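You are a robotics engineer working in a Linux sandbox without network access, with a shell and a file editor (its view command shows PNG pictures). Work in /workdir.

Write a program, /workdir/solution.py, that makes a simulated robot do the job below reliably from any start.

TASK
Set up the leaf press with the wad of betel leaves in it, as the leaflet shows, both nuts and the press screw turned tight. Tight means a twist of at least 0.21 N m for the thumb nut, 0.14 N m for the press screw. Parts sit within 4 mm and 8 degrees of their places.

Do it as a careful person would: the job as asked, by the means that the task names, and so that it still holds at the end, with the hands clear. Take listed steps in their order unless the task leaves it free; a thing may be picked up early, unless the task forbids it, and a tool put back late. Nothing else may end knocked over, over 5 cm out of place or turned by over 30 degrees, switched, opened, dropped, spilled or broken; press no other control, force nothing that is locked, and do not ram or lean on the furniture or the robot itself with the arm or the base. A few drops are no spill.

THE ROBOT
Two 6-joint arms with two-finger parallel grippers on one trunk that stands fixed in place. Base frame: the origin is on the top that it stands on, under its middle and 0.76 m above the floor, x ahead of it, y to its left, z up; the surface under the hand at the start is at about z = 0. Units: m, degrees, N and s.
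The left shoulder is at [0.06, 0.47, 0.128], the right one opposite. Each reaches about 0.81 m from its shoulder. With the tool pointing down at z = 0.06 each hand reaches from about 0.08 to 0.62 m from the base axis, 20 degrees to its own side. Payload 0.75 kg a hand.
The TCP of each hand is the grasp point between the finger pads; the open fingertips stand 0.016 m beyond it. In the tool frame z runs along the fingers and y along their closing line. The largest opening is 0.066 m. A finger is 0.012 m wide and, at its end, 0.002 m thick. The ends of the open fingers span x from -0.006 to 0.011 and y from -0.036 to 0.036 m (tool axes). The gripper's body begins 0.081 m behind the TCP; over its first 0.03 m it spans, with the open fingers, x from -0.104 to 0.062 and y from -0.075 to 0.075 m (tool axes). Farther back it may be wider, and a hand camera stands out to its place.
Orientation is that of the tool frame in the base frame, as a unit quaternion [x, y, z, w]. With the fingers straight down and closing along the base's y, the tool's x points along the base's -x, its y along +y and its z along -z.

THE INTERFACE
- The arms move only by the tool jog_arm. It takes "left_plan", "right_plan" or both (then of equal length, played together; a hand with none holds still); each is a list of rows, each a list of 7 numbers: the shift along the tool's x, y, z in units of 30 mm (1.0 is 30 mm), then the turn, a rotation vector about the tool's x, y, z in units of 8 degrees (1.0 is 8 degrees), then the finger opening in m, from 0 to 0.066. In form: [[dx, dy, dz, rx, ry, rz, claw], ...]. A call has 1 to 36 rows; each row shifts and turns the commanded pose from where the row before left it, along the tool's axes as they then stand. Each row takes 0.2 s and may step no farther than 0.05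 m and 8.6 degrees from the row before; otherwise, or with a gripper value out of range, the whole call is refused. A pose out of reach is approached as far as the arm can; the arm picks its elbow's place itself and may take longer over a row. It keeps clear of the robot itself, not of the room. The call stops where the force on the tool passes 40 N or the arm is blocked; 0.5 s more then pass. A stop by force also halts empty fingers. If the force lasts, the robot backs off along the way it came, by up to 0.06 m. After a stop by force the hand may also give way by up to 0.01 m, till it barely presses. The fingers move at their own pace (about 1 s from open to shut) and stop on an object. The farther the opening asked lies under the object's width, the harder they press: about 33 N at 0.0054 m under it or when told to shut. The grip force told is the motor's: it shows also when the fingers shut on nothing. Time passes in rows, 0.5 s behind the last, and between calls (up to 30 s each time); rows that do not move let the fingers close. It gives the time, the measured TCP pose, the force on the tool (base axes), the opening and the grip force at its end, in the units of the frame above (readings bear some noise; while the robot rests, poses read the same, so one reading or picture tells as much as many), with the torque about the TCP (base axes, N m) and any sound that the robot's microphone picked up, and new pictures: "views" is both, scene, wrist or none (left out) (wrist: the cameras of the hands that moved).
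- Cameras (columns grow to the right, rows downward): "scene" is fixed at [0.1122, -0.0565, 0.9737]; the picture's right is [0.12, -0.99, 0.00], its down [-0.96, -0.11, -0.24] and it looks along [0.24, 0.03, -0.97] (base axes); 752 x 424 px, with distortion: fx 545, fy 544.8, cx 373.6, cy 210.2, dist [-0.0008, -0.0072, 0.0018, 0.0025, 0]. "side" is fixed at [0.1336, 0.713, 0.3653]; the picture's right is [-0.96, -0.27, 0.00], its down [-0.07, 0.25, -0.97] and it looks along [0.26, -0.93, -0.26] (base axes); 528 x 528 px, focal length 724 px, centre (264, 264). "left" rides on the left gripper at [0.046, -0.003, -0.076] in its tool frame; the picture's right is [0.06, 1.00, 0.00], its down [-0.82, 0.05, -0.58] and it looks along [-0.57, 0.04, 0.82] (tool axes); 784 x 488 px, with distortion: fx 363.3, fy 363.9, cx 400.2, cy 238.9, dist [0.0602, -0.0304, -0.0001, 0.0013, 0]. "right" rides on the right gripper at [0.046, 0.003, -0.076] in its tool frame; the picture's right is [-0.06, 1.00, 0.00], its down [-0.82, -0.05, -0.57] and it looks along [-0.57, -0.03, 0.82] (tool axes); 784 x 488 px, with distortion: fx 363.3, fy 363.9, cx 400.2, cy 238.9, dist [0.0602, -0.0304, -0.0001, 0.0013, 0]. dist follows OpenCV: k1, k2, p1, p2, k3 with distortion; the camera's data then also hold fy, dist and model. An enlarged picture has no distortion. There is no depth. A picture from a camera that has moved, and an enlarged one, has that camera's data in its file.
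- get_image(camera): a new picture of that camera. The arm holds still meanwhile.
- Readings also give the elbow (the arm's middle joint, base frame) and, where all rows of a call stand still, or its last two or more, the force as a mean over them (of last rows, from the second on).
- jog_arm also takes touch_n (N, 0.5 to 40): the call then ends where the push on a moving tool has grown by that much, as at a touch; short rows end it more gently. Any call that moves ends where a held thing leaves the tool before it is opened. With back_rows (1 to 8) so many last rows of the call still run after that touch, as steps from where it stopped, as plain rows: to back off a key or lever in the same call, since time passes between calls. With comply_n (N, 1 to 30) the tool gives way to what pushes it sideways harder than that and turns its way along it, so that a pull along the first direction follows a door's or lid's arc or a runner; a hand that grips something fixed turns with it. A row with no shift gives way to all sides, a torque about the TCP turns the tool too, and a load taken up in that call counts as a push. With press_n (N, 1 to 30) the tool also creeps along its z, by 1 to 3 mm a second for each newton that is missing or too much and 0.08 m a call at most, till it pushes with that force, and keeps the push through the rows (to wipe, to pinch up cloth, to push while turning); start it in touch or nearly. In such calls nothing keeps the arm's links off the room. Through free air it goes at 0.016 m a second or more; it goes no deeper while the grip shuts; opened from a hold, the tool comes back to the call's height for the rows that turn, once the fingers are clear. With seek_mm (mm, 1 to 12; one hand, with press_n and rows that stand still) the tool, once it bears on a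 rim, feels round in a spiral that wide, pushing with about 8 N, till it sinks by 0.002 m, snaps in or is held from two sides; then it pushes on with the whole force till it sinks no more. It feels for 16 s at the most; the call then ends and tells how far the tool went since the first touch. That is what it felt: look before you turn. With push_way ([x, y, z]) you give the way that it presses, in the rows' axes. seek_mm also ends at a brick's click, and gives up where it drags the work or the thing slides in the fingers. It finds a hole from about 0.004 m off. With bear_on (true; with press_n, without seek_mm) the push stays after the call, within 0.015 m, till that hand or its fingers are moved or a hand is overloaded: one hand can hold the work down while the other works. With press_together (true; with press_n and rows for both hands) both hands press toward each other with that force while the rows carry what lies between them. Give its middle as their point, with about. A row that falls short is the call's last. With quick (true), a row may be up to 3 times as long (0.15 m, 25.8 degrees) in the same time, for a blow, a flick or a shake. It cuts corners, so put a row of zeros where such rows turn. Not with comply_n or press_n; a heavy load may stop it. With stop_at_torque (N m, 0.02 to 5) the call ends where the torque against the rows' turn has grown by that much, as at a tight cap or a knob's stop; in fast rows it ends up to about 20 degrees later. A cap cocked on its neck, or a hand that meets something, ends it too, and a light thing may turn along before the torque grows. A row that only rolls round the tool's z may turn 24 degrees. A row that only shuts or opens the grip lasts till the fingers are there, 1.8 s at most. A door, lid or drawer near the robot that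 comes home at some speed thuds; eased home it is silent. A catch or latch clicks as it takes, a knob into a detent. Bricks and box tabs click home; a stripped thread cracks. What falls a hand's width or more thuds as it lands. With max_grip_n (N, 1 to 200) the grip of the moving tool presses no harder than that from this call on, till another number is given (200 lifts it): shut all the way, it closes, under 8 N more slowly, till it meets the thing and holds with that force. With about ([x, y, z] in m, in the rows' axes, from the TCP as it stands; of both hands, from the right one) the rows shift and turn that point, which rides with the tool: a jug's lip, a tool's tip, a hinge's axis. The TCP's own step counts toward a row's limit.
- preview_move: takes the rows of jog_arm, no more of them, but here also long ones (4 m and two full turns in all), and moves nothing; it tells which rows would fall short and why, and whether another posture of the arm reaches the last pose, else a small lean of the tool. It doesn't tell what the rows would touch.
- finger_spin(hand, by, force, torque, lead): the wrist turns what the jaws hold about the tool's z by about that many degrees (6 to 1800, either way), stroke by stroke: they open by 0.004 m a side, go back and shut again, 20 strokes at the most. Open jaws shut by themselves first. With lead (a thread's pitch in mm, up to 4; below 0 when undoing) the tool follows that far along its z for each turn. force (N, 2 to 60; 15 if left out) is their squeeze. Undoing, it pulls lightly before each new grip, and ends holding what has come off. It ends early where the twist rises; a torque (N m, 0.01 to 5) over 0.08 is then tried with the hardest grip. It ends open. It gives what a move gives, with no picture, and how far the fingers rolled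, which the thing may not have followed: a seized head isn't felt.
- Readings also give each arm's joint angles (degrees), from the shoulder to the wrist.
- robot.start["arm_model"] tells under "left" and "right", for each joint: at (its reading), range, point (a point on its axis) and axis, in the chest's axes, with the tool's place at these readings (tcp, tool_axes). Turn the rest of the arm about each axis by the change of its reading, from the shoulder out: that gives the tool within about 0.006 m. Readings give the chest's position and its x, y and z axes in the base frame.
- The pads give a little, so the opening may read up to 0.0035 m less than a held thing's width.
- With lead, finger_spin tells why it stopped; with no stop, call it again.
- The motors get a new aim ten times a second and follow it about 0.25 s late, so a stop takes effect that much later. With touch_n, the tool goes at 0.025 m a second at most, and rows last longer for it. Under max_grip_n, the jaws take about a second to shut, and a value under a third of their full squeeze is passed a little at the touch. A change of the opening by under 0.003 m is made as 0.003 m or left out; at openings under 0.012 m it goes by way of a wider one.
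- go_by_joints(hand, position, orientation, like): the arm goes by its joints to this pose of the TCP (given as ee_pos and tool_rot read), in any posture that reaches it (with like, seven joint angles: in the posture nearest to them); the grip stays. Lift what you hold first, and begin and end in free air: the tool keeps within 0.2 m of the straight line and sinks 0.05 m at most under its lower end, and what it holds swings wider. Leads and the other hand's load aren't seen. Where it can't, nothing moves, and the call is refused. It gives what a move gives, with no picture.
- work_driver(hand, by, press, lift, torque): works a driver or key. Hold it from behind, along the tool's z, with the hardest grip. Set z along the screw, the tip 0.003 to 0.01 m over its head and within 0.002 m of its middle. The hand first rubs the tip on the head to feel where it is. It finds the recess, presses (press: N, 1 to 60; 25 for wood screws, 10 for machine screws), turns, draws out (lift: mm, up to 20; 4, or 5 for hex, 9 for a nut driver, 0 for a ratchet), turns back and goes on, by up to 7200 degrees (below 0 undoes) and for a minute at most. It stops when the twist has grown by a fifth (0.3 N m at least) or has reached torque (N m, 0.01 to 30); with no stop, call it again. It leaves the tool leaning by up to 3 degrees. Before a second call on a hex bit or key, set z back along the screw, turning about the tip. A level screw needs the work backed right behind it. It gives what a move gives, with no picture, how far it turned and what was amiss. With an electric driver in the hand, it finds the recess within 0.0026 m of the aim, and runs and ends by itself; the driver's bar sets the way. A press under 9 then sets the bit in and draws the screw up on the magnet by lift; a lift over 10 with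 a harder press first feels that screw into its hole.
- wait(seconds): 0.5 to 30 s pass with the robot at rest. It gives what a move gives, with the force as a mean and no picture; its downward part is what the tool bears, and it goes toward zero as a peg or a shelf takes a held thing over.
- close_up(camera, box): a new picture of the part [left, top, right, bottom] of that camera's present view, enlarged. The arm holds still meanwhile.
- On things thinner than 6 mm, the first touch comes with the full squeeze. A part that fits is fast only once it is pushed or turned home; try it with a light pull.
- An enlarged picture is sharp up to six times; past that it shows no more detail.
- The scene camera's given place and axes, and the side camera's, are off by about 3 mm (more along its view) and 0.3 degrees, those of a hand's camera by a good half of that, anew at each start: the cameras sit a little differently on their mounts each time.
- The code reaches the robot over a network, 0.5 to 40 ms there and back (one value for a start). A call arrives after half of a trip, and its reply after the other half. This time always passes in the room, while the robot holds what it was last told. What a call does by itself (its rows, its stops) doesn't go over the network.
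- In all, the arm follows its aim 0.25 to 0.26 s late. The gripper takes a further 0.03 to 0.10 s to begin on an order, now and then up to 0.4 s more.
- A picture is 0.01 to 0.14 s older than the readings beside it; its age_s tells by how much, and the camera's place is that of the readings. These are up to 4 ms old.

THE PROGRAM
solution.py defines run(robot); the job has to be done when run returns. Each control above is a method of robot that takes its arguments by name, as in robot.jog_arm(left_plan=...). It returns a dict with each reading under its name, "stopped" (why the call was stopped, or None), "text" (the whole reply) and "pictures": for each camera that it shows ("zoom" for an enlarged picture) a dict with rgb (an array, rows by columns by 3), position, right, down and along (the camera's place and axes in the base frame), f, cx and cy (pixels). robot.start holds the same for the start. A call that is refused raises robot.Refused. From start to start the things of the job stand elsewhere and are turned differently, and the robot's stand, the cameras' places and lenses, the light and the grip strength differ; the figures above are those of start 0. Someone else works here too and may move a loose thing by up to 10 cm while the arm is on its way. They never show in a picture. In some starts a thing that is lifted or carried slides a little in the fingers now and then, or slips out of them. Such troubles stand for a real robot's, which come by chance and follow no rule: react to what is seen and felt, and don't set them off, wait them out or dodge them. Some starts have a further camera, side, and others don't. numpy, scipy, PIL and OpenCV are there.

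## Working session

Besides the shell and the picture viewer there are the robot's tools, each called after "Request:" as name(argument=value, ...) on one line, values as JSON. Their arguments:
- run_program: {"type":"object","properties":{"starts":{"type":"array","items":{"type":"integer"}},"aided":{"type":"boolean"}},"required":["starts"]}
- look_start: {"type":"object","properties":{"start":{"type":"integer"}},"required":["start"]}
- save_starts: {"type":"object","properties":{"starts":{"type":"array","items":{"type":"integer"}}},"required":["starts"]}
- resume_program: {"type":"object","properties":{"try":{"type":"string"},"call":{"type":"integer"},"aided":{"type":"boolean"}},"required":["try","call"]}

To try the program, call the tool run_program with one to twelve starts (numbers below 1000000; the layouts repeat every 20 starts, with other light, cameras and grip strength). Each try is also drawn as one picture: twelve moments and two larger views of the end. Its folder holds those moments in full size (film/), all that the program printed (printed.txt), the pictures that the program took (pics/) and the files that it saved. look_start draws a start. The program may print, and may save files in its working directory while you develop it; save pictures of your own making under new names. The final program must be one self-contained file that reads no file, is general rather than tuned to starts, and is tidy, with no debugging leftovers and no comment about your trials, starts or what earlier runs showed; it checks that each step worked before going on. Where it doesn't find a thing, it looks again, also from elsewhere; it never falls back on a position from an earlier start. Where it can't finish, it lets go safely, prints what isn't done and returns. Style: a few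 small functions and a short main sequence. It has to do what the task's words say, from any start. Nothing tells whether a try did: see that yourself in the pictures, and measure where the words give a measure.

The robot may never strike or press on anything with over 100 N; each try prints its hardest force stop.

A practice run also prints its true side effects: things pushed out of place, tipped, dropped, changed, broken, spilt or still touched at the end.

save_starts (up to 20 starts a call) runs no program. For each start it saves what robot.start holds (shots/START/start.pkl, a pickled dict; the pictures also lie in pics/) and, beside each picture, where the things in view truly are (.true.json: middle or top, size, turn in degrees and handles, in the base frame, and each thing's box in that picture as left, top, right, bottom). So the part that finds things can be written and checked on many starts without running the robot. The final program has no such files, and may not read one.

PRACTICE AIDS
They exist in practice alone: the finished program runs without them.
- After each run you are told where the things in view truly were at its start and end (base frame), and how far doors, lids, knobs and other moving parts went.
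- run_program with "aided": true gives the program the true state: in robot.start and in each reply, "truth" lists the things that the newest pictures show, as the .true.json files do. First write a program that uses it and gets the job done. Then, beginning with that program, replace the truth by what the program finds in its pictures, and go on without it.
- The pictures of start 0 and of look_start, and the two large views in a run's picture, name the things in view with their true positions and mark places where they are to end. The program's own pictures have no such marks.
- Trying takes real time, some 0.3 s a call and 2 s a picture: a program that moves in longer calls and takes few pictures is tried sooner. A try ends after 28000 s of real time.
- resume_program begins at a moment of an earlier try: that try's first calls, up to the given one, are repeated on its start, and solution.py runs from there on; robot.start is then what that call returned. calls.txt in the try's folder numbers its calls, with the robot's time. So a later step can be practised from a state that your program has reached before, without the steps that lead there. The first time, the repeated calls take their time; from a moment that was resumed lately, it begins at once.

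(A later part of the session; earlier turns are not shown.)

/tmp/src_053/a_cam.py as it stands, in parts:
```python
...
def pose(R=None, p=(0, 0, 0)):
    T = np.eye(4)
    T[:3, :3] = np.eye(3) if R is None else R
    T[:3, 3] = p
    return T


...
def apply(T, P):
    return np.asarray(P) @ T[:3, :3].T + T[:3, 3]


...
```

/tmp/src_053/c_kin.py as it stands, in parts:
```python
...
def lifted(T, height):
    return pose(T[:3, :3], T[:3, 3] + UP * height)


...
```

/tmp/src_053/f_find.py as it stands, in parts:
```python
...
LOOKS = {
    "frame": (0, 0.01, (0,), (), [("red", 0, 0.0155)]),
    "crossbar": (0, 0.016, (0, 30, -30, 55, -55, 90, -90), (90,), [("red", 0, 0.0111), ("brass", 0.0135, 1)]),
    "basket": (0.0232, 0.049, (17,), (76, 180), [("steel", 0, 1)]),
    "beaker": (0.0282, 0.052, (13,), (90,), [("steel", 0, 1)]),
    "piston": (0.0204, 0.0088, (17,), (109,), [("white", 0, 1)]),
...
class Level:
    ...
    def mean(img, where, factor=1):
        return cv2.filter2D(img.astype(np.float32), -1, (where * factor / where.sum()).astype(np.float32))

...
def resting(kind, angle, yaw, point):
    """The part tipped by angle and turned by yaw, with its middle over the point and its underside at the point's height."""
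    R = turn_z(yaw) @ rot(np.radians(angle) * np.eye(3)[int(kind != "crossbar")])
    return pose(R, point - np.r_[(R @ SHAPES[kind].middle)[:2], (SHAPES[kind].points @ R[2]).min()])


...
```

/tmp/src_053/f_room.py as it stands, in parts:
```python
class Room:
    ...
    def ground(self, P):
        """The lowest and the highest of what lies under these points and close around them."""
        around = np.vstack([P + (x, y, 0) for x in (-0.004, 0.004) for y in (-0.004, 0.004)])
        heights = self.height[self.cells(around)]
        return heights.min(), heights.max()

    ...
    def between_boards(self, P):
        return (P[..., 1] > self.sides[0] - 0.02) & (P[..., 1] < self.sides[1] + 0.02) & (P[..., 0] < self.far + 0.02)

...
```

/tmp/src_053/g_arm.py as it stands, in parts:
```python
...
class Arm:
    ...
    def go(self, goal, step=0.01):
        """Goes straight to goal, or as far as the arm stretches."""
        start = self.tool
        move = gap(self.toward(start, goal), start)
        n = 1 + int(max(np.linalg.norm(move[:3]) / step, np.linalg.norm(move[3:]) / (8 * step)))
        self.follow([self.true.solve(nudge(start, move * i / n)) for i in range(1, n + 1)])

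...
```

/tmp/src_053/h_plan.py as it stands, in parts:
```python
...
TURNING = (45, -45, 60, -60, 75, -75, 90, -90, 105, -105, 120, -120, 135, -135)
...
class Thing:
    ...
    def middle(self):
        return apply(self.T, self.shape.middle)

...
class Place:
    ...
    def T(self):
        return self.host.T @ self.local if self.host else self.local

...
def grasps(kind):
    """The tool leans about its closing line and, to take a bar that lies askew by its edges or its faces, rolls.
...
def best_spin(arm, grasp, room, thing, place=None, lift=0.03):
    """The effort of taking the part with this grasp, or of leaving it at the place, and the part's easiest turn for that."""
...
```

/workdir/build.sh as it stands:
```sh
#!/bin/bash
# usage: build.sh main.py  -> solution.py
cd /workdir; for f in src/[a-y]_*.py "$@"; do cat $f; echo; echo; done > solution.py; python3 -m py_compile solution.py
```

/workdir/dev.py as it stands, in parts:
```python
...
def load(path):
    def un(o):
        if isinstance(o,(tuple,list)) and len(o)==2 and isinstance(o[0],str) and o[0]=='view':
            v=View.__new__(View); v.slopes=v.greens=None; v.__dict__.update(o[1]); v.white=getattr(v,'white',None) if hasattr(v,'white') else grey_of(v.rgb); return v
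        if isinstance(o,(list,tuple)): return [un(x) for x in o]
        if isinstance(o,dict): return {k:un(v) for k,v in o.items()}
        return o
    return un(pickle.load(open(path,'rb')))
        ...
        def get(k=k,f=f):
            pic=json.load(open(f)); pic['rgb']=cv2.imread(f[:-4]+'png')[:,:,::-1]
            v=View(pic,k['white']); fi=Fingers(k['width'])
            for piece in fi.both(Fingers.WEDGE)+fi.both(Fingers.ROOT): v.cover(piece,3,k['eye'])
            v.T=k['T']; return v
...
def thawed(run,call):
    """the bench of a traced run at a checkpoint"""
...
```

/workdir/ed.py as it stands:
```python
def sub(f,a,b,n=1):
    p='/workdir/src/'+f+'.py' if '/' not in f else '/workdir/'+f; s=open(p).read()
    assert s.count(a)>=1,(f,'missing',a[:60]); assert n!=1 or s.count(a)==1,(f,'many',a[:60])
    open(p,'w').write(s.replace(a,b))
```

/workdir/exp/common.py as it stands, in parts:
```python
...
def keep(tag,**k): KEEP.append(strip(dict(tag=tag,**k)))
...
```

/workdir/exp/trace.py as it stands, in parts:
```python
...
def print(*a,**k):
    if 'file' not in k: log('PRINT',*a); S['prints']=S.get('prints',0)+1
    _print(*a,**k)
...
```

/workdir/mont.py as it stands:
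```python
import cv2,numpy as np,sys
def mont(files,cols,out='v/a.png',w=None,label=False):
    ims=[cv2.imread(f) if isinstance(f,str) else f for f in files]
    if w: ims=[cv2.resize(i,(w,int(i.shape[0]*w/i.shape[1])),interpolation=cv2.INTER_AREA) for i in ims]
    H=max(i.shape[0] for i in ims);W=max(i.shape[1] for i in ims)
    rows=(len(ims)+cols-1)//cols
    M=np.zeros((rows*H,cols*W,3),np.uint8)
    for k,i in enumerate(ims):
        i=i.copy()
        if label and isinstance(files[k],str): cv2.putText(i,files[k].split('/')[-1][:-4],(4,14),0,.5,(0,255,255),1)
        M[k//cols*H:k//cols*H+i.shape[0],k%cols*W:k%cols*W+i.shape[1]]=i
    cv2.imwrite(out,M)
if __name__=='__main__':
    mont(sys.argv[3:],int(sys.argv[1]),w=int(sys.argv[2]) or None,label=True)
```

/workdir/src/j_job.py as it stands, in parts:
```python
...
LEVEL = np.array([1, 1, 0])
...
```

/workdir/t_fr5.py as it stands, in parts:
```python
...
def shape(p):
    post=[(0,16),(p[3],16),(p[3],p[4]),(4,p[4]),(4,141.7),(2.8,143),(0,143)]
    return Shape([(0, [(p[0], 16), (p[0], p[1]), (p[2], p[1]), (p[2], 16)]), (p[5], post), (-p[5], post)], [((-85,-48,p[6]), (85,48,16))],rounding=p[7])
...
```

View /workdir/v/a.png

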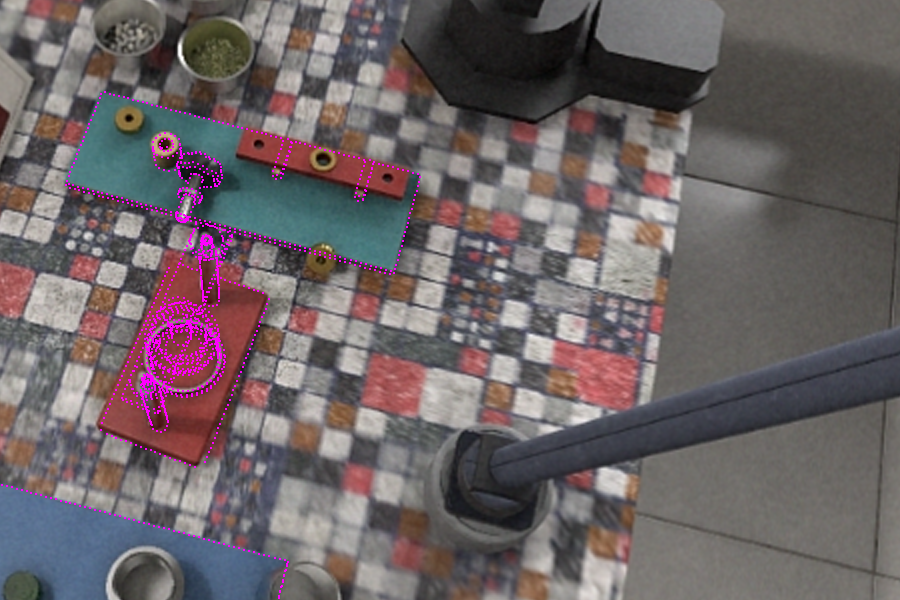

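```bash
cd /workdir && cat t_route.py; echo ------; cat t_mc.py; ls *.pkl /tmp/*.pkl 2>/dev/null
```

```text
# plans from the poses that the inspections of a run found: t_route.py kind RUN...
from dev import *
import re
kind=sys.argv[1]
for run in sys.argv[2:]:
    log=open(f'runs/{run}/log.txt').read().split('\n'); L={k['call']:k for k,g in looks(run)}
    cks=[int(l.split()[0]) for l in log if f'MOUNT {kind}' in l]
    for ck in cks:
        B,order=thawed(run,ck); part=[p for p in order if p.kind==kind and not p.seated][0]
        k=[k for c,k in L.items() if c>ck+6][0]
        Ts=[T for a,T in k['things'] if a==kind]
        if Ts: part.T=min(Ts,key=lambda T:np.linalg.norm(T[:3,3]-part.T[:3,3])) if part.T is not None else Ts[0]
        t0=time.time(); out=fmt(part.T)
        try:
            for hop in range(3):
                arm,g,place=route(B.arms,B.room(part),part); c=best_spin(arm,g,B.room(part),part)[0]; tool=spun(part.T,best_spin(arm,g,B.room(part),part)[1])@g.T
                out+=f" | {arm.side[0]} w{g.width*1000:.0f} lean{g.lean:.0f} tilt{np.degrees(np.arccos(-tool[2,2])):.0f} e{c:.1f}/{best_spin(arm,g,B.room(part),part,place)[0]:.1f} "+('SEAT' if place is part.seat else fmt(place.T))
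                if place is part.seat: break
                part.T=resting(kind,0,np.arctan2(place.T[1,0],place.T[0,0]),np.r_[place.T[:2,3],apply(place.T,part.shape.points)[:,2].min()]) if place.tipped else place.T
        except Trouble as e: out+=f' {e}'
        print(run[-2:],out,f'{time.time()-t0:.0f}s',flush=True)
------
# planner feasibility for moved parts: t_mc.py kind n RUN...
from dev import *
kind,n=sys.argv[1],int(sys.argv[2]); rng=np.random.default_rng(int(os.environ.get('SEED',1)))
if os.environ.get('NOSHAFT'): GRIPS['screw'][1].pop()
for run in sys.argv[3:]:
    log=open(f'runs/{run}/log.txt').read().split('\n')
    for ck in [int(l.split()[0]) for l in log if f'MOUNT {kind}' in l][-1:]:
        B,order=thawed(run,ck); part=[p for p in order if p.kind==kind and not p.seated][0]
        if part.T is None: continue
        home=part.middle; room=B.room(part); res=[]
        for i in range(n):
            for _ in range(200):
                a=rng.uniform(0,7); spot=home+rng.uniform(.03,.1)*np.array([np.cos(a),np.sin(a),0]); spot[2]=0
                angle=rng.choice({'screw':(71,71,90,180),'nut':(0,0,90,180),'crossbar':(0,0,0,90)}.get(kind,(0,0,0)+LOOKS[kind][3][:1]))
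                T=resting(kind,angle,rng.uniform(0,7),spot); P=apply(T,part.shape.points); lo,hi=room.ground(P)
                if hi<min(.009,lo+.001) and room.between_boards(spot+0): break
            part.T=lifted(T,hi); out=f'{angle}:'; t0=time.time(); T0=part.T
            try:
                for hop in range(4):
                    arm,g,place=route(B.arms,room,part); out+=f"{arm.side[0]}w{g.width*1000:.0f}l{g.lean:.0f}>"
                    if place is part.seat: break
                    part.T=resting(kind,0,np.arctan2(place.T[1,0],place.T[0,0]),np.r_[place.T[:2,3],apply(place.T,part.shape.points)[:,2].min()]) if place.tipped else place.T
                else: out+='LOOP'
            except Trouble as e: out+=f'NONE{np.round(apply(T0,part.shape.middle)[:2]*1000)} y{np.degrees(np.arctan2(T0[1,2],T0[0,2])):.0f} frame{np.round(B.frame.T[:2,3]*1000)}'
            res.append(out)
        print(run[-2:],' '.join(res),f'{time.time()-t0:.0f}s',flush=True)
/tmp/body.pkl
/tmp/cal.pkl
/tmp/cols.pkl
/tmp/in.pkl
/tmp/nv.pkl
/tmp/poses_006_start21.pkl
/tmp/poses_006_start23.pkl
/tmp/poses_006_start24.pkl
/tmp/poses_006_start25.pkl
/tmp/poses_006_start27.pkl
/tmp/poses_006_start28.pkl
/tmp/screw_views.pkl
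/tmp/studs.pkl
/tmp/sv.pkl
```

```bash
cd /workdir && cat > e1.py <<'E'
from ed import sub
sub('h_plan', "(0.012, 0.028, 0.01, 0.007, TURNING[10:] + (150, -150))", "(0.012, 0.028, 0.01, 0.007, TURNING[6:] + (150, -150))")
sub('j_job', '''    arm.go(pose(p=(end - start) * LEVEL) @ arm.tool, 0.002)
''', '''    way = (end - start) * LEVEL
    goal = pose(p=way) @ arm.tool
    for _ in range(4):
        if (goal - arm.tool)[:3, 3] @ way > 0.35 * way @ way:
            arm.go(goal, 0.002)
''')
E
./py e1.py
cat > t_take.py <<'E'
# easiest grasp effort for each part of each layout, from traced runs
from dev import *
runs={}
for run in sorted(os.listdir('runs')):
    if int(run[:3])>=25 and os.path.exists(f'runs/{run}/cloth.pkl') and 'MOUNT screw' in open(f'runs/{run}/log.txt').read(): runs[int(run.split('start')[1])%20]=run
for lay,run in sorted(runs.items()):
    if sys.argv[1:] and str(lay) not in sys.argv[1:]: continue
    log=open(f'runs/{run}/log.txt').read().split('\n'); K=pickle.load(open(f'runs/{run}/keep.pkl','rb')); out=f'{lay:2d} {run[:3]}'
    for l in log:
        if 'MOUNT' not in l: continue
        ck,kind=int(l.split()[0]),l.split()[3]
        try: B,order=thawed(run,ck)
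        except Exception as e: out+=' ?'; continue
        part=[p for p in order if p.kind==kind and not p.seated][0]
        k=[k for k in K if k['call']>ck+4 and not k['held']]
        Ts=[T for a,T in k[min(1,len(k)-1)]['things'] if a==kind]
        if part.T is None: out+=f' {kind[:3]} lost'; continue
        c=[k for k in K if k['call']>ck and k['held']]
        before=[k for k in K if k['call']>ck and (not c or k['call']<c[0]['call'])]
        Ts=[T for a,T in before[-1]['things'] if a==kind]
        if Ts: part.T=min(Ts,key=lambda T:np.linalg.norm(T[:3,3]-part.T[:3,3]))
        room=B.room(part); e=np.sort([best_spin(a,g,room,part)[0] for g in grasps(kind) for a in B.arms])
        out+=f' {kind[:3]} {e[0]:.1f}/{(e<9).sum()}'
    print(out,flush=True)
E
time ./py t_take.py
```

```text
 0 039 bea 0.1/11 bas 0.0/13 wad 0.0/3 pis 0.1/13 cro 0.1/42 nut 0.0/20 nut 0.0/18 scr 0.1/9
 1 039 bea 0.1/7 bas 0.0/8 wad 0.0/3 pis 0.0/8 cro 0.1/8 nut 0.1/30 nut 0.1/28 scr 0.1/15
 2 051 bea 0.1/13 bas 0.0/13 wad 0.1/5 pis 0.1/11 cro 0.1/54 nut 0.0/30 nut 0.1/18 scr 0.1/12
 3 051 bea 0.1/11 bas 0.0/13 wad 0.0/3 pis 0.0/11 cro 0.0/54 nut 0.1/7 nut 0.0/22 scr 0.1/12
 4 053 bea 0.1/11 bas 0.0/12 wad 0.0/8 pis 0.0/11 cro 1.2/2 nut 0.1/21 nut 0.0/18 scr 0.3/11
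 5 051 bea 0.1/11 bas 0.1/11 wad 0.1/5 pis 0.0/11 cro 0.1/54 nut 0.1/32 nut 0.0/26 scr 0.0/14
 6 025 bea 0.1/9 bas 0.0/8 wad 0.0/4 pis 0.0/9 cro 0.1/66 nut 0.0/32 nut 0.0/28 scr 0.1/19
 7 053 bea 0.1/11 bas 0.0/12 wad 0.0/3 pis 0.0/13 cro 1.1/43 nut 0.9/14 nut 0.1/21 scr 0.7/7
 8 051 bea 0.1/12 bas 0.0/11 wad 0.0/8 pis 0.0/11 cro 0.1/27 nut 0.0/20 nut 0.1/23 scr 0.1/27
 9 039 bea 0.1/12 bas 0.1/14 wad 0.1/5 pis 0.1/13 cro 1.8/2 nut 0.1/20 nut 0.0/20 scr 0.1/14
10 051 bea 0.1/9 bas 0.0/11 wad 0.0/4 pis 0.0/8 cro 0.0/54 nut 0.0/24 nut 0.0/33 scr 0.1/15
11 039 bea 0.0/9 bas 0.0/9 wad 0.0/5 pis 0.0/8 cro 0.1/14 nut 0.1/33 nut 0.0/22 scr 0.1/14
12 053 bea 0.0/9 bas 0.0/8 wad 0.0/5 pis 0.0/8 cro 0.1/22 nut 0.1/21 nut 0.1/15 scr 0.2/14
13 053 bea 0.1/14 bas 0.0/13 wad 0.0/3 pis 0.1/17 cro 0.1/54 nut 0.0/20 nut 0.1/14 scr 0.0/4
14 053 bea 0.1/12 bas 0.0/13 wad 0.0/3 pis 0.0/8 cro 0.0/54 nut 0.1/9 nut 0.0/27 scr 0.1/14
15 053 bea 0.1/8 bas 0.0/13 wad 0.0/4 pis 0.0/9 cro 0.1/16 nut 0.0/17 nut 0.1/20 scr 0.3/13
16 039 bea 0.1/11 bas 0.1/16 wad 0.1/3 pis 0.1/13 cro 0.4/37 nut 0.0/20 nut 0.1/19 scr 0.2/7
17 039 bea 0.1/11 bas 0.0/13 wad 0.0/5 pis 0.0/11 cro 0.2/16 nut 0.0/29 nut 0.0/20 scr 0.1/21
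18 038 nut 0.0/55 nut 0.1/30 scr 0.4/5
19 033 bea 0.1/11 bas 0.0/14 wad 0.0/3 pis 0.0/9 cro 0.0/54 nut 0.0/20 nut 0.0/19 scr 0.3/9
real	0m57.142s
user	1m13.085s
sys	0m1.001s
```

```bash
cd /workdir && cat > t_mc2.py <<'E'
# share of random resting poses near the start pose that leave no grasp: t_mc2.py kind n
from dev import *
kind,n=sys.argv[1],int(sys.argv[2]); rng=np.random.default_rng(1)
runs={}
for run in sorted(os.listdir('runs')):
    if int(run[:3])>=39 and os.path.exists(f'runs/{run}/cloth.pkl') and f'MOUNT {kind}' in open(f'runs/{run}/log.txt').read() and 'MOUNT beaker' in open(f'runs/{run}/log.txt').read(): runs[int(run.split('start')[1])%20]=run
E=[]; bad=[]
for lay,run in sorted(runs.items()):
    log=open(f'runs/{run}/log.txt').read().split('\n')
    ck=[int(l.split()[0]) for l in log if f'MOUNT {kind}' in l][0]
    B,order=thawed(run,ck); part=[p for p in order if p.kind==kind and not p.seated][0]
    if part.T is None: continue
    home=part.middle; room=B.room(part); G=grasps(kind)
    for i in range(n):
        for _ in range(500):
            a=rng.uniform(0,7); spot=home+rng.uniform(0,.1)*np.array([np.cos(a),np.sin(a),0]); spot[2]=0
            angle=rng.choice({'screw':(90,90,90,71),'nut':(0,0,0,90,180),'crossbar':(0,0,0,90)}.get(kind,(0,0,0,0)+LOOKS[kind][3][:1]))
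            T=resting(kind,angle,rng.uniform(0,7),spot); P=apply(T,part.shape.points); lo,hi=room.ground(P)
            if hi<min(.009,lo+.001) and room.between_boards(spot+0) and P[:,0].max()<room.far: break
        else: continue
        part.T=lifted(T,hi); e=np.inf
        for g in G:
            e=min(e,*[best_spin(a,g,room,part)[0] for a in B.arms])
            if e<1: break
        E.append(e)
        if e>9: bad.append((run,ck,part.T)); print(lay,angle,np.round(part.middle[:2]*1000),'frame',np.round(B.frame.T[:2,3]*1000),end='; ')
E=np.array(E); print('\n',kind,len(E),'none',(E>9).mean(),'tight',((E>2.4)&(E<9)).mean())
pickle.dump(bad,open(f'/tmp/bad_{kind}.pkl','wb'))
E
(for k in screw nut wad piston; do ./py t_mc2.py $k 20; done > /tmp/a.txt &  for k in crossbar beaker basket; do ./py t_mc2.py $k 20; done > /tmp/b.txt; wait); cut -c1-900 /tmp/a.txt /tmp/b.txt
```

```text
0 71 [ 475.00 -240.00] frame [322.00 -37.00]; 5 71 [ 428.00 -175.00] frame [ 282.00    9.00]; 11 71 [ 457.00 -136.00] frame [ 346.00   36.00]; 14 71 [ 437.00 -159.00] frame [ 279.00   30.00]; 14 71 [ 436.00 -167.00] frame [ 279.00   30.00]; 14 71 [ 340.00 -163.00] frame [ 279.00   30.00]; 15 71 [ 439.00 -180.00] frame [ 295.00   21.00]; 17 71 [ 326.00 -245.00] frame [293.00 -55.00]; 
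 screw 340 none 0.023529411764705882 tight 0.0

 nut 340 none 0.0 tight 0.0058823529411764705
5 90 [ 244.00  130.00] frame [ 282.00    9.00]; 13 90 [ 375.00  232.00] frame [274.00 -48.00]; 
 wad 360 none 0.005555555555555556 tight 0.0
10 109 [ 450.00  121.00] frame [ 361.00   48.00]; 
 piston 340 none 0.0029411764705882353 tight 0.0
1 0 [ 290.00 -204.00] frame [ 242.00   60.00]; 2 0 [ 245.00 -315.00] frame [344.00 -64.00]; 2 0 [ 218.00 -317.00] frame [344.00 -64.00]; 2 0 [ 364.00 -314.00] frame [344.00 -64.00]; 2 0 [ 260.00 -314.00] frame [344.00 -64.00]; 2 0 [ 300.00 -319.00] frame [344.00 -64.00]; 3 0 [ 313.00 -270.00] frame [294.00  -9.00]; 3 0 [ 220.00 -272.00] frame [294.00  -9.00]; 3 0 [ 315.00 -269.00] frame [294.00  -9.00]; 4 0 [ 130.00 -306.00] frame [266.00 -38.00]; 4 0 [ 136.00 -311.00] frame [266.00 -38.00]; 4 0 [ 147.00 -311.00] frame [266.00 -38.00]; 4 0 [ 109.00 -319.00] frame [266.00 -38.00]; 5 0 [ 202.00 -251.00] frame [ 282.00    9.00]; 7 0 [ 187.00 -267.00] frame [286.00 -14.00]; 9 90 [ 161.00 -355.00] frame [ 257.00 -103.00]; 9 0 [ 160.00 -380.00] frame [ 257.00 -103.00]; 9 0 [ 125.00 -366.00] frame [ 257.00 -103.00]; 9 0 [ 122.00 -359.00] frame [ 257.00 -103.00]; 9 90 [ 166.00 -364.00] frame [ 2
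 crossbar 326 none 0.1441717791411043 tight 0.049079754601226995
1 90 [  76.00  321.00] frame [ 242.00   60.00]; 1 0 [  92.00  328.00] frame [ 242.00   60.00]; 1 90 [  92.00  324.00] frame [ 242.00   60.00]; 10 0 [ 125.00  333.00] frame [ 361.00   48.00]; 10 0 [ 138.00  322.00] frame [ 361.00   48.00]; 11 0 [ 154.00  329.00] frame [ 346.00   36.00]; 13 90 [ 52.00  76.00] frame [275.00 -47.00]; 
 beaker 360 none 0.019444444444444445 tight 0.0

 basket 360 none 0.0 tight 0.0
```

```bash
cd /workdir && W=170 ./lg 053_start144 557 650 | grep -v "   search\|travel\|fingers release\|fit place" | sed 's/; nut.*//' | head -60
```

```text
557   look r look_at learnt [0.5 0.5 0.1][0.2 -0.1 -0.1] | nut [294, -94, 134] y69 t0
557  inspect nut 0.41 0.13 0.10 0.10 best [236.5 16.2 134.5] t1 y119 lost: []
557 === TIGHTEN nut
559   look r approach learnt [-0.3 0.1 -0.4][-0.0 0.0 0.0] | nut [294, -94, 134] y69 t0
559    fit approach nut 0.36/0.94 [-0.1 -0.2 2.3][-1.0 -4.6 -0.2] 1
560   roll grip -199 J6 -141.8 twist -0.12 w39.8 F [-3.7 -8.0 -3.7] [-0.1 -0.3 -0.6] 
561   look r grip learnt [1.0 -1.0 0.1][-0.2 -0.3 -0.1] | frame [265, -40, 72] y-62 t0
561    fit grip nut 0.41/0.95 [0.6 -0.4 1.1][-0.0 0.2 0.0] 1
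567   ease left -1.0 [-0.3 -0.4 1.0][-0.0 0.1 0.2] 25.1/1.1/3 20.1/0.9/3 13.5/0.3/3 9.3/0.8/3 1.9/0.3/3 -1.0/0.4/3
569   fingers clasp 0 -> 26.7 17.7 [-0.3 1.0 -0.0][0.2 -0.0 0.4]
570   roll tighten 284 J6 141.2 twist 0.14 w26.0 F [-1.3 -5.7 -1.2] [-3.2 0.5 -0.7] 
574   roll grip -283 J6 -141.9 twist -0.10 w39.9 F [-0.5 -5.2 -1.8] [-0.9 0.3 1.5] 
575   look r grip learnt [-0.1 -0.1 -0.0][-0.0 -0.0 0.0] | frame [264, -40, 72] y-61 t0
575    fit grip nut 0.37/0.96 [-1.0 -0.1 -0.1][0.1 -0.1 -0.0] 1
579   ease left 0.2 [-0.9 0.2 -0.2][-0.1 0.1 0.2] -3.3/1.7/1 6.4/0.8/-3 4.5/1.3/3 0.2/0.9/2
581   fingers clasp 0 -> 25.2 17.9 [-1.0 1.7 0.1][0.3 -0.3 0.4]
582   roll tighten 284 J6 141.0 twist 0.14 w25.2 F [-1.0 -4.1 -0.7] [0.2 -0.5 -0.6] 
586   roll grip -283 J6 -142.2 twist -0.11 w40.1 F [-1.7 -5.7 -2.6] [-0.0 0.8 3.8] 
587   look r grip learnt [-0.0 0.1 0.0][-0.0 -0.0 -0.0] | frame [264, -40, 72] y-61 t0
587    fit grip nut 0.35/0.96 [-0.3 -0.4 -0.2][0.0 -0.0 -0.0] 1
588   ease left -0.9 [0.8 0.0 0.9][0.2 0.2 -0.6] -0.9/0.8/2
590   fingers clasp 0 -> 26.5 17.6 [-1.1 0.2 0.1][0.1 0.0 0.3]
591   roll tighten 284 J6 140.7 twist 0.14 w25.3 F [-0.3 -1.9 3.8] [-1.6 -3.4 -0.9] 
595   roll grip -283 J6 -142.1 twist -0.10 w40.5 F [0.2 -0.8 -1.2] [-0.3 1.2 0.4] 
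596   look r grip learnt [0.2 0.2 -0.1][0.0 -0.0 -0.0] | frame [261, -40, 72] y-59 t0
596    fit grip nut 0.41/1.00 [-4.7 -1.7 -0.1][-0.0 -0.1 -0.0] 1
600   ease left 1.0 [0.1 -1.0 -1.0][-0.4 0.1 0.3] -1.7/1.4/2 4.5/1.9/-3 1.4/1.3/2 1.0/1.0/2
602   fingers clasp 0 -> 26.5 17.6 [-1.0 0.9 -0.0][0.2 -0.2 0.1]
603   roll tighten 284 J6 141.9 twist 0.13 w25.3 F [2.4 6.0 2.7] [0.5 -1.3 -0.9] 
607   roll grip -284 J6 -141.7 twist -0.09 w40.3 F [0.9 3.3 0.6] [0.9 1.8 3.1] 
608   look r grip learnt [-0.2 -0.1 0.0][-0.0 0.0 0.0] | frame [260, -40, 72] y-59 t0
608    fit grip nut 0.37/1.00 [-1.1 -0.1 -0.1][0.0 -0.0 0.0] 1
610   ease left -0.5 [0.5 0.1 0.5][-0.1 0.1 -0.5] 1.3/0.4/3 -0.5/0.5/2
612   fingers clasp 0 -> 26.9 18.2 [-0.8 0.8 -0.0][0.1 0.0 0.3]
613   roll tighten 284 J6 141.3 twist 0.13 w25.3 F [1.2 4.0 0.6] [-1.1 -2.8 -1.0] 
617   roll grip -283 J6 -142.0 twist -0.10 w40.3 F [1.2 5.1 0.5] [0.1 1.3 1.7] 
618   look r grip learnt [0.1 -0.0 0.2][0.0 0.0 -0.0] | frame [259, -40, 72] y-57 t0
618    fit grip nut 0.41/1.00 [-2.6 -1.2 0.1][-0.0 -0.1 -0.0] 1
626   ease left -2.9 [0.5 0.7 3.0][0.3 -0.1 0.2] 0.2/1.8/3 2.7/1.6/-4 -0.1/1.7/3 6.1/0.6/-4 2.1/1.2/-0 2.0/0.9/-4 1.6/1.5/-4 -2.9/0.9/2
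628   fingers clasp 0 -> 26.7 16.5 [-1.5 1.2 -1.1][0.2 -0.0 0.4]
629   roll tighten 284 J6 142.1 twist 0.14 w25.2 F [-1.2 -3.7 -0.4] [-3.8 -5.6 -0.7] 
633   roll grip -284 J6 -141.9 twist -0.10 w40.1 F [-0.9 -2.8 -0.9] [0.8 1.3 2.3] 
634   look r grip learnt [-0.1 -0.0 -0.1][0.0 -0.0 0.0] | frame [255, -42, 72] y-54 t0
634    fit grip nut 0.08/0.95 [-3.3 -1.6 0.2][-0.0 -0.1 -0.0] 1
634 PRINT Trying again: the nut isn't where it was.
636   fingers back_off 50 -> 50.3 0.0 [-0.8 -1.1 -0.1][-0.2 0.2 -0.0]
646  survey mount frame [255, -42, 72] y-54 t0; beaker [254, -42, 42] y142 t0; basket [255, -42, 63] y59 t0; wad [252, -43, 51] y-125 t0; piston [255, -42, 82] y-21 t0; c
648   look l look_at learnt [-0.1 0.0 -0.2][0.1 -0.1 -0.0] | nut [291, -92, 134] y76 t0
650   look l look_at learnt [-0.1 -0.2 -0.0][-0.0 0.0 0.0] | nut [291, -92, 134] y76 t0
650  inspect nut 0.45 0.09 0.08 0.08 best [219.6 9.5 129.0] t1 y119 lost: []
650 === TIGHTEN nut
```

```bash
cd /workdir && ./rs 053_start153 652
```

```text
(no output)
```

Request:
resume_program(try="053_start153", call=652, aided=true)

```text
start 153: the program ran to its end; ended at 1417 s after 204 calls; force stops 0; side effects: none; picture: runs/054_start153/film.png
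truly, at the start (base frame, m): leaf press frame middle [0.277, -0.048, 0.072], turned -97.0 degrees; juice beaker middle [0.131, 0.13, 0.031], turned -77.0 degrees; strainer basket middle [0.25, 0.151, 0.033], turned -5.0 degrees; betel leaf wad middle [0.348, 0.178, 0.017], turned 11.0 degrees; piston middle [0.435, 0.084, 0.027], turned -151.0 degrees; crossbar middle [0.204, -0.263, 0.025], turned -2.0 degrees; thumb nut middle [0.182, -0.175, 0.011], turned 161.0 degrees; thumb nut middle [0.393, -0.264, 0.015], turned -130.0 degrees; press screw middle [0.312, -0.201, 0.029], turned 88.0 degrees; steel cup of rock sugar middle [0.42, -0.355, 0.02], turned -90.0 degrees; steel cup of fennel seeds middle [0.33, -0.35, 0.02], turned -90.0 degrees; strainer board middle [0.305, 0.15, 0.004], turned -90.0 degrees; crossbar board middle [0.274, -0.237, 0.017], turned -92.0 degrees; steel cup of cardamom pods middle [0.365, -0.435, 0.02], turned -90.0 degrees; leaflet middle [0.597, -0.082, 0.133], turned -90.0 degrees; lid middle [0.55, -0.48, 0.093], turned -102.0 degrees
truly, at the end (base frame, m): leaf press frame middle [0.278, -0.05, 0.072], turned -97.0 degrees; juice beaker middle [0.278, -0.05, 0.042], turned 148.0 degrees; strainer basket middle [0.279, -0.051, 0.063], turned -9.0 degrees; betel leaf wad middle [0.278, -0.048, 0.051], turned 127.0 degrees; piston middle [0.279, -0.052, 0.082], turned -167.0 degrees; crossbar middle [0.278, -0.051, 0.124], turned -97.0 degrees; thumb nut middle [0.286, 0.012, 0.134], turned 126.0 degrees; thumb nut middle [0.27, -0.111, 0.134], turned -94.0 degrees; press screw middle [0.278, -0.051, 0.138], turned 147.0 degrees; steel cup of cardamom pods middle [0.365, -0.435, 0.02], turned -90.0 degrees; steel cup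 of fennel seeds middle [0.33, -0.35, 0.02], turned -90.0 degrees; fresh betel leaf middle [0.271, 0.355, 0.005], its own corners [[0.247, 0.298, 0.004], [0.305, 0.304, 0.005], [0.275, 0.42, 0.004], [0.271, 0.42, 0.004]], 100% lying open; steel thali middle [0.32, 0.36, 0.012], turned -90.0 degrees; side plate middle [0.26, -0.635, 0.01], turned -90.0 degrees; fresh betel leaf middle [0.347, 0.316, 0.005], its own corners [[0.309, 0.355, 0.005], [0.295, 0.306, 0.006], [0.352, 0.29, 0.005], [0.366, 0.337, 0.004]], 100% lying open; steel cup of rock sugar middle [0.42, -0.355, 0.02], turned -90.0 degrees
```

```bash
cd /workdir && W=170 ./lg 054_start153 652 900 | grep  "route\|PRINT\|clasp\|sits\|TIGHTEN\|wrench\|inspect" | head -40; diff -rq src /tmp/src_053
```

```text
658  inspect screw 0.40 0.40 0.40 0.16 best [312.7 -170.9 29.4] t90 y-180 lost: []
658  route screw right lean 90 h7 stand [78.1 -142.1 21.8] t90 y45 1.3s
668   fingers clasp 0 -> 10.6 20.1 [0.4 0.3 0.1][0.2 -0.2 0.2]
670  route screw right lean 90 h5 stand [78.1 -142.1 21.8] t90 y45 1.0s
692  inspect screw 0.41 0.41 0.18 0.13 best [77.4 -145.0 4.7] t71 y13 lost: []
692  route screw left lean 60 h47 SEAT 0.4s
705   fingers clasp 0 -> 40.7 18.3 [0.8 -0.5 -0.2][-0.1 -0.1 0.0]
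707  route screw left lean 60 h48 SEAT 0.0s
734  inspect screw 0.45 0.28 0.18 0.18 best [273.8 -48.2 118.1] t0 y78 lost: []
734 === TIGHTEN screw
748   fingers clasp 0 -> 41.0 20.4 [1.0 -1.9 -0.6][-0.2 0.2 -0.1]
758   fingers clasp 0 -> 40.7 20.2 [-0.5 0.6 0.2][0.2 0.1 0.1]
770   fingers clasp 0 -> 40.9 21.1 [0.8 -0.9 0.1][-0.0 0.1 -0.1]
783   fingers clasp 0 -> 40.7 18.6 [0.9 -0.6 -0.9][0.0 -0.1 -0.1]
792   fingers clasp 0 -> 40.7 18.4 [-0.1 0.0 -0.2][0.1 0.3 -0.1]
803   fingers clasp 0 -> 40.9 19.2 [2.4 -1.2 -0.2][0.1 -0.2 -0.1]
813   fingers clasp 0 -> 40.7 19.0 [0.4 -0.4 0.0][-0.0 0.1 -0.0]
825   fingers clasp 0 -> 41.0 18.7 [1.0 -0.5 -0.4][0.1 0.1 -0.2]
835   fingers clasp 0 -> 40.5 32.2 [-1.0 -0.4 0.0][-0.2 0.2 0.4]
836   roll wrench 2 J6 15.5 twist 0.33 w40.5 F [3.1 4.2 3.3] [-0.0 0.0 -0.0] 
853    fit sits screw 0.33/0.92 [0.2 -0.1 1.4][0.0 -0.1 3.8] 4
853  sits screw True
Files src/h_plan.py and /tmp/src_053/h_plan.py differ
Files src/j_job.py and /tmp/src_053/j_job.py differ
```

```bash
cd /workdir && ./build.sh exp/trace.py; rm -rf /tmp/src_055; cp -r src /tmp/src_055
```

```text
(no output)
```

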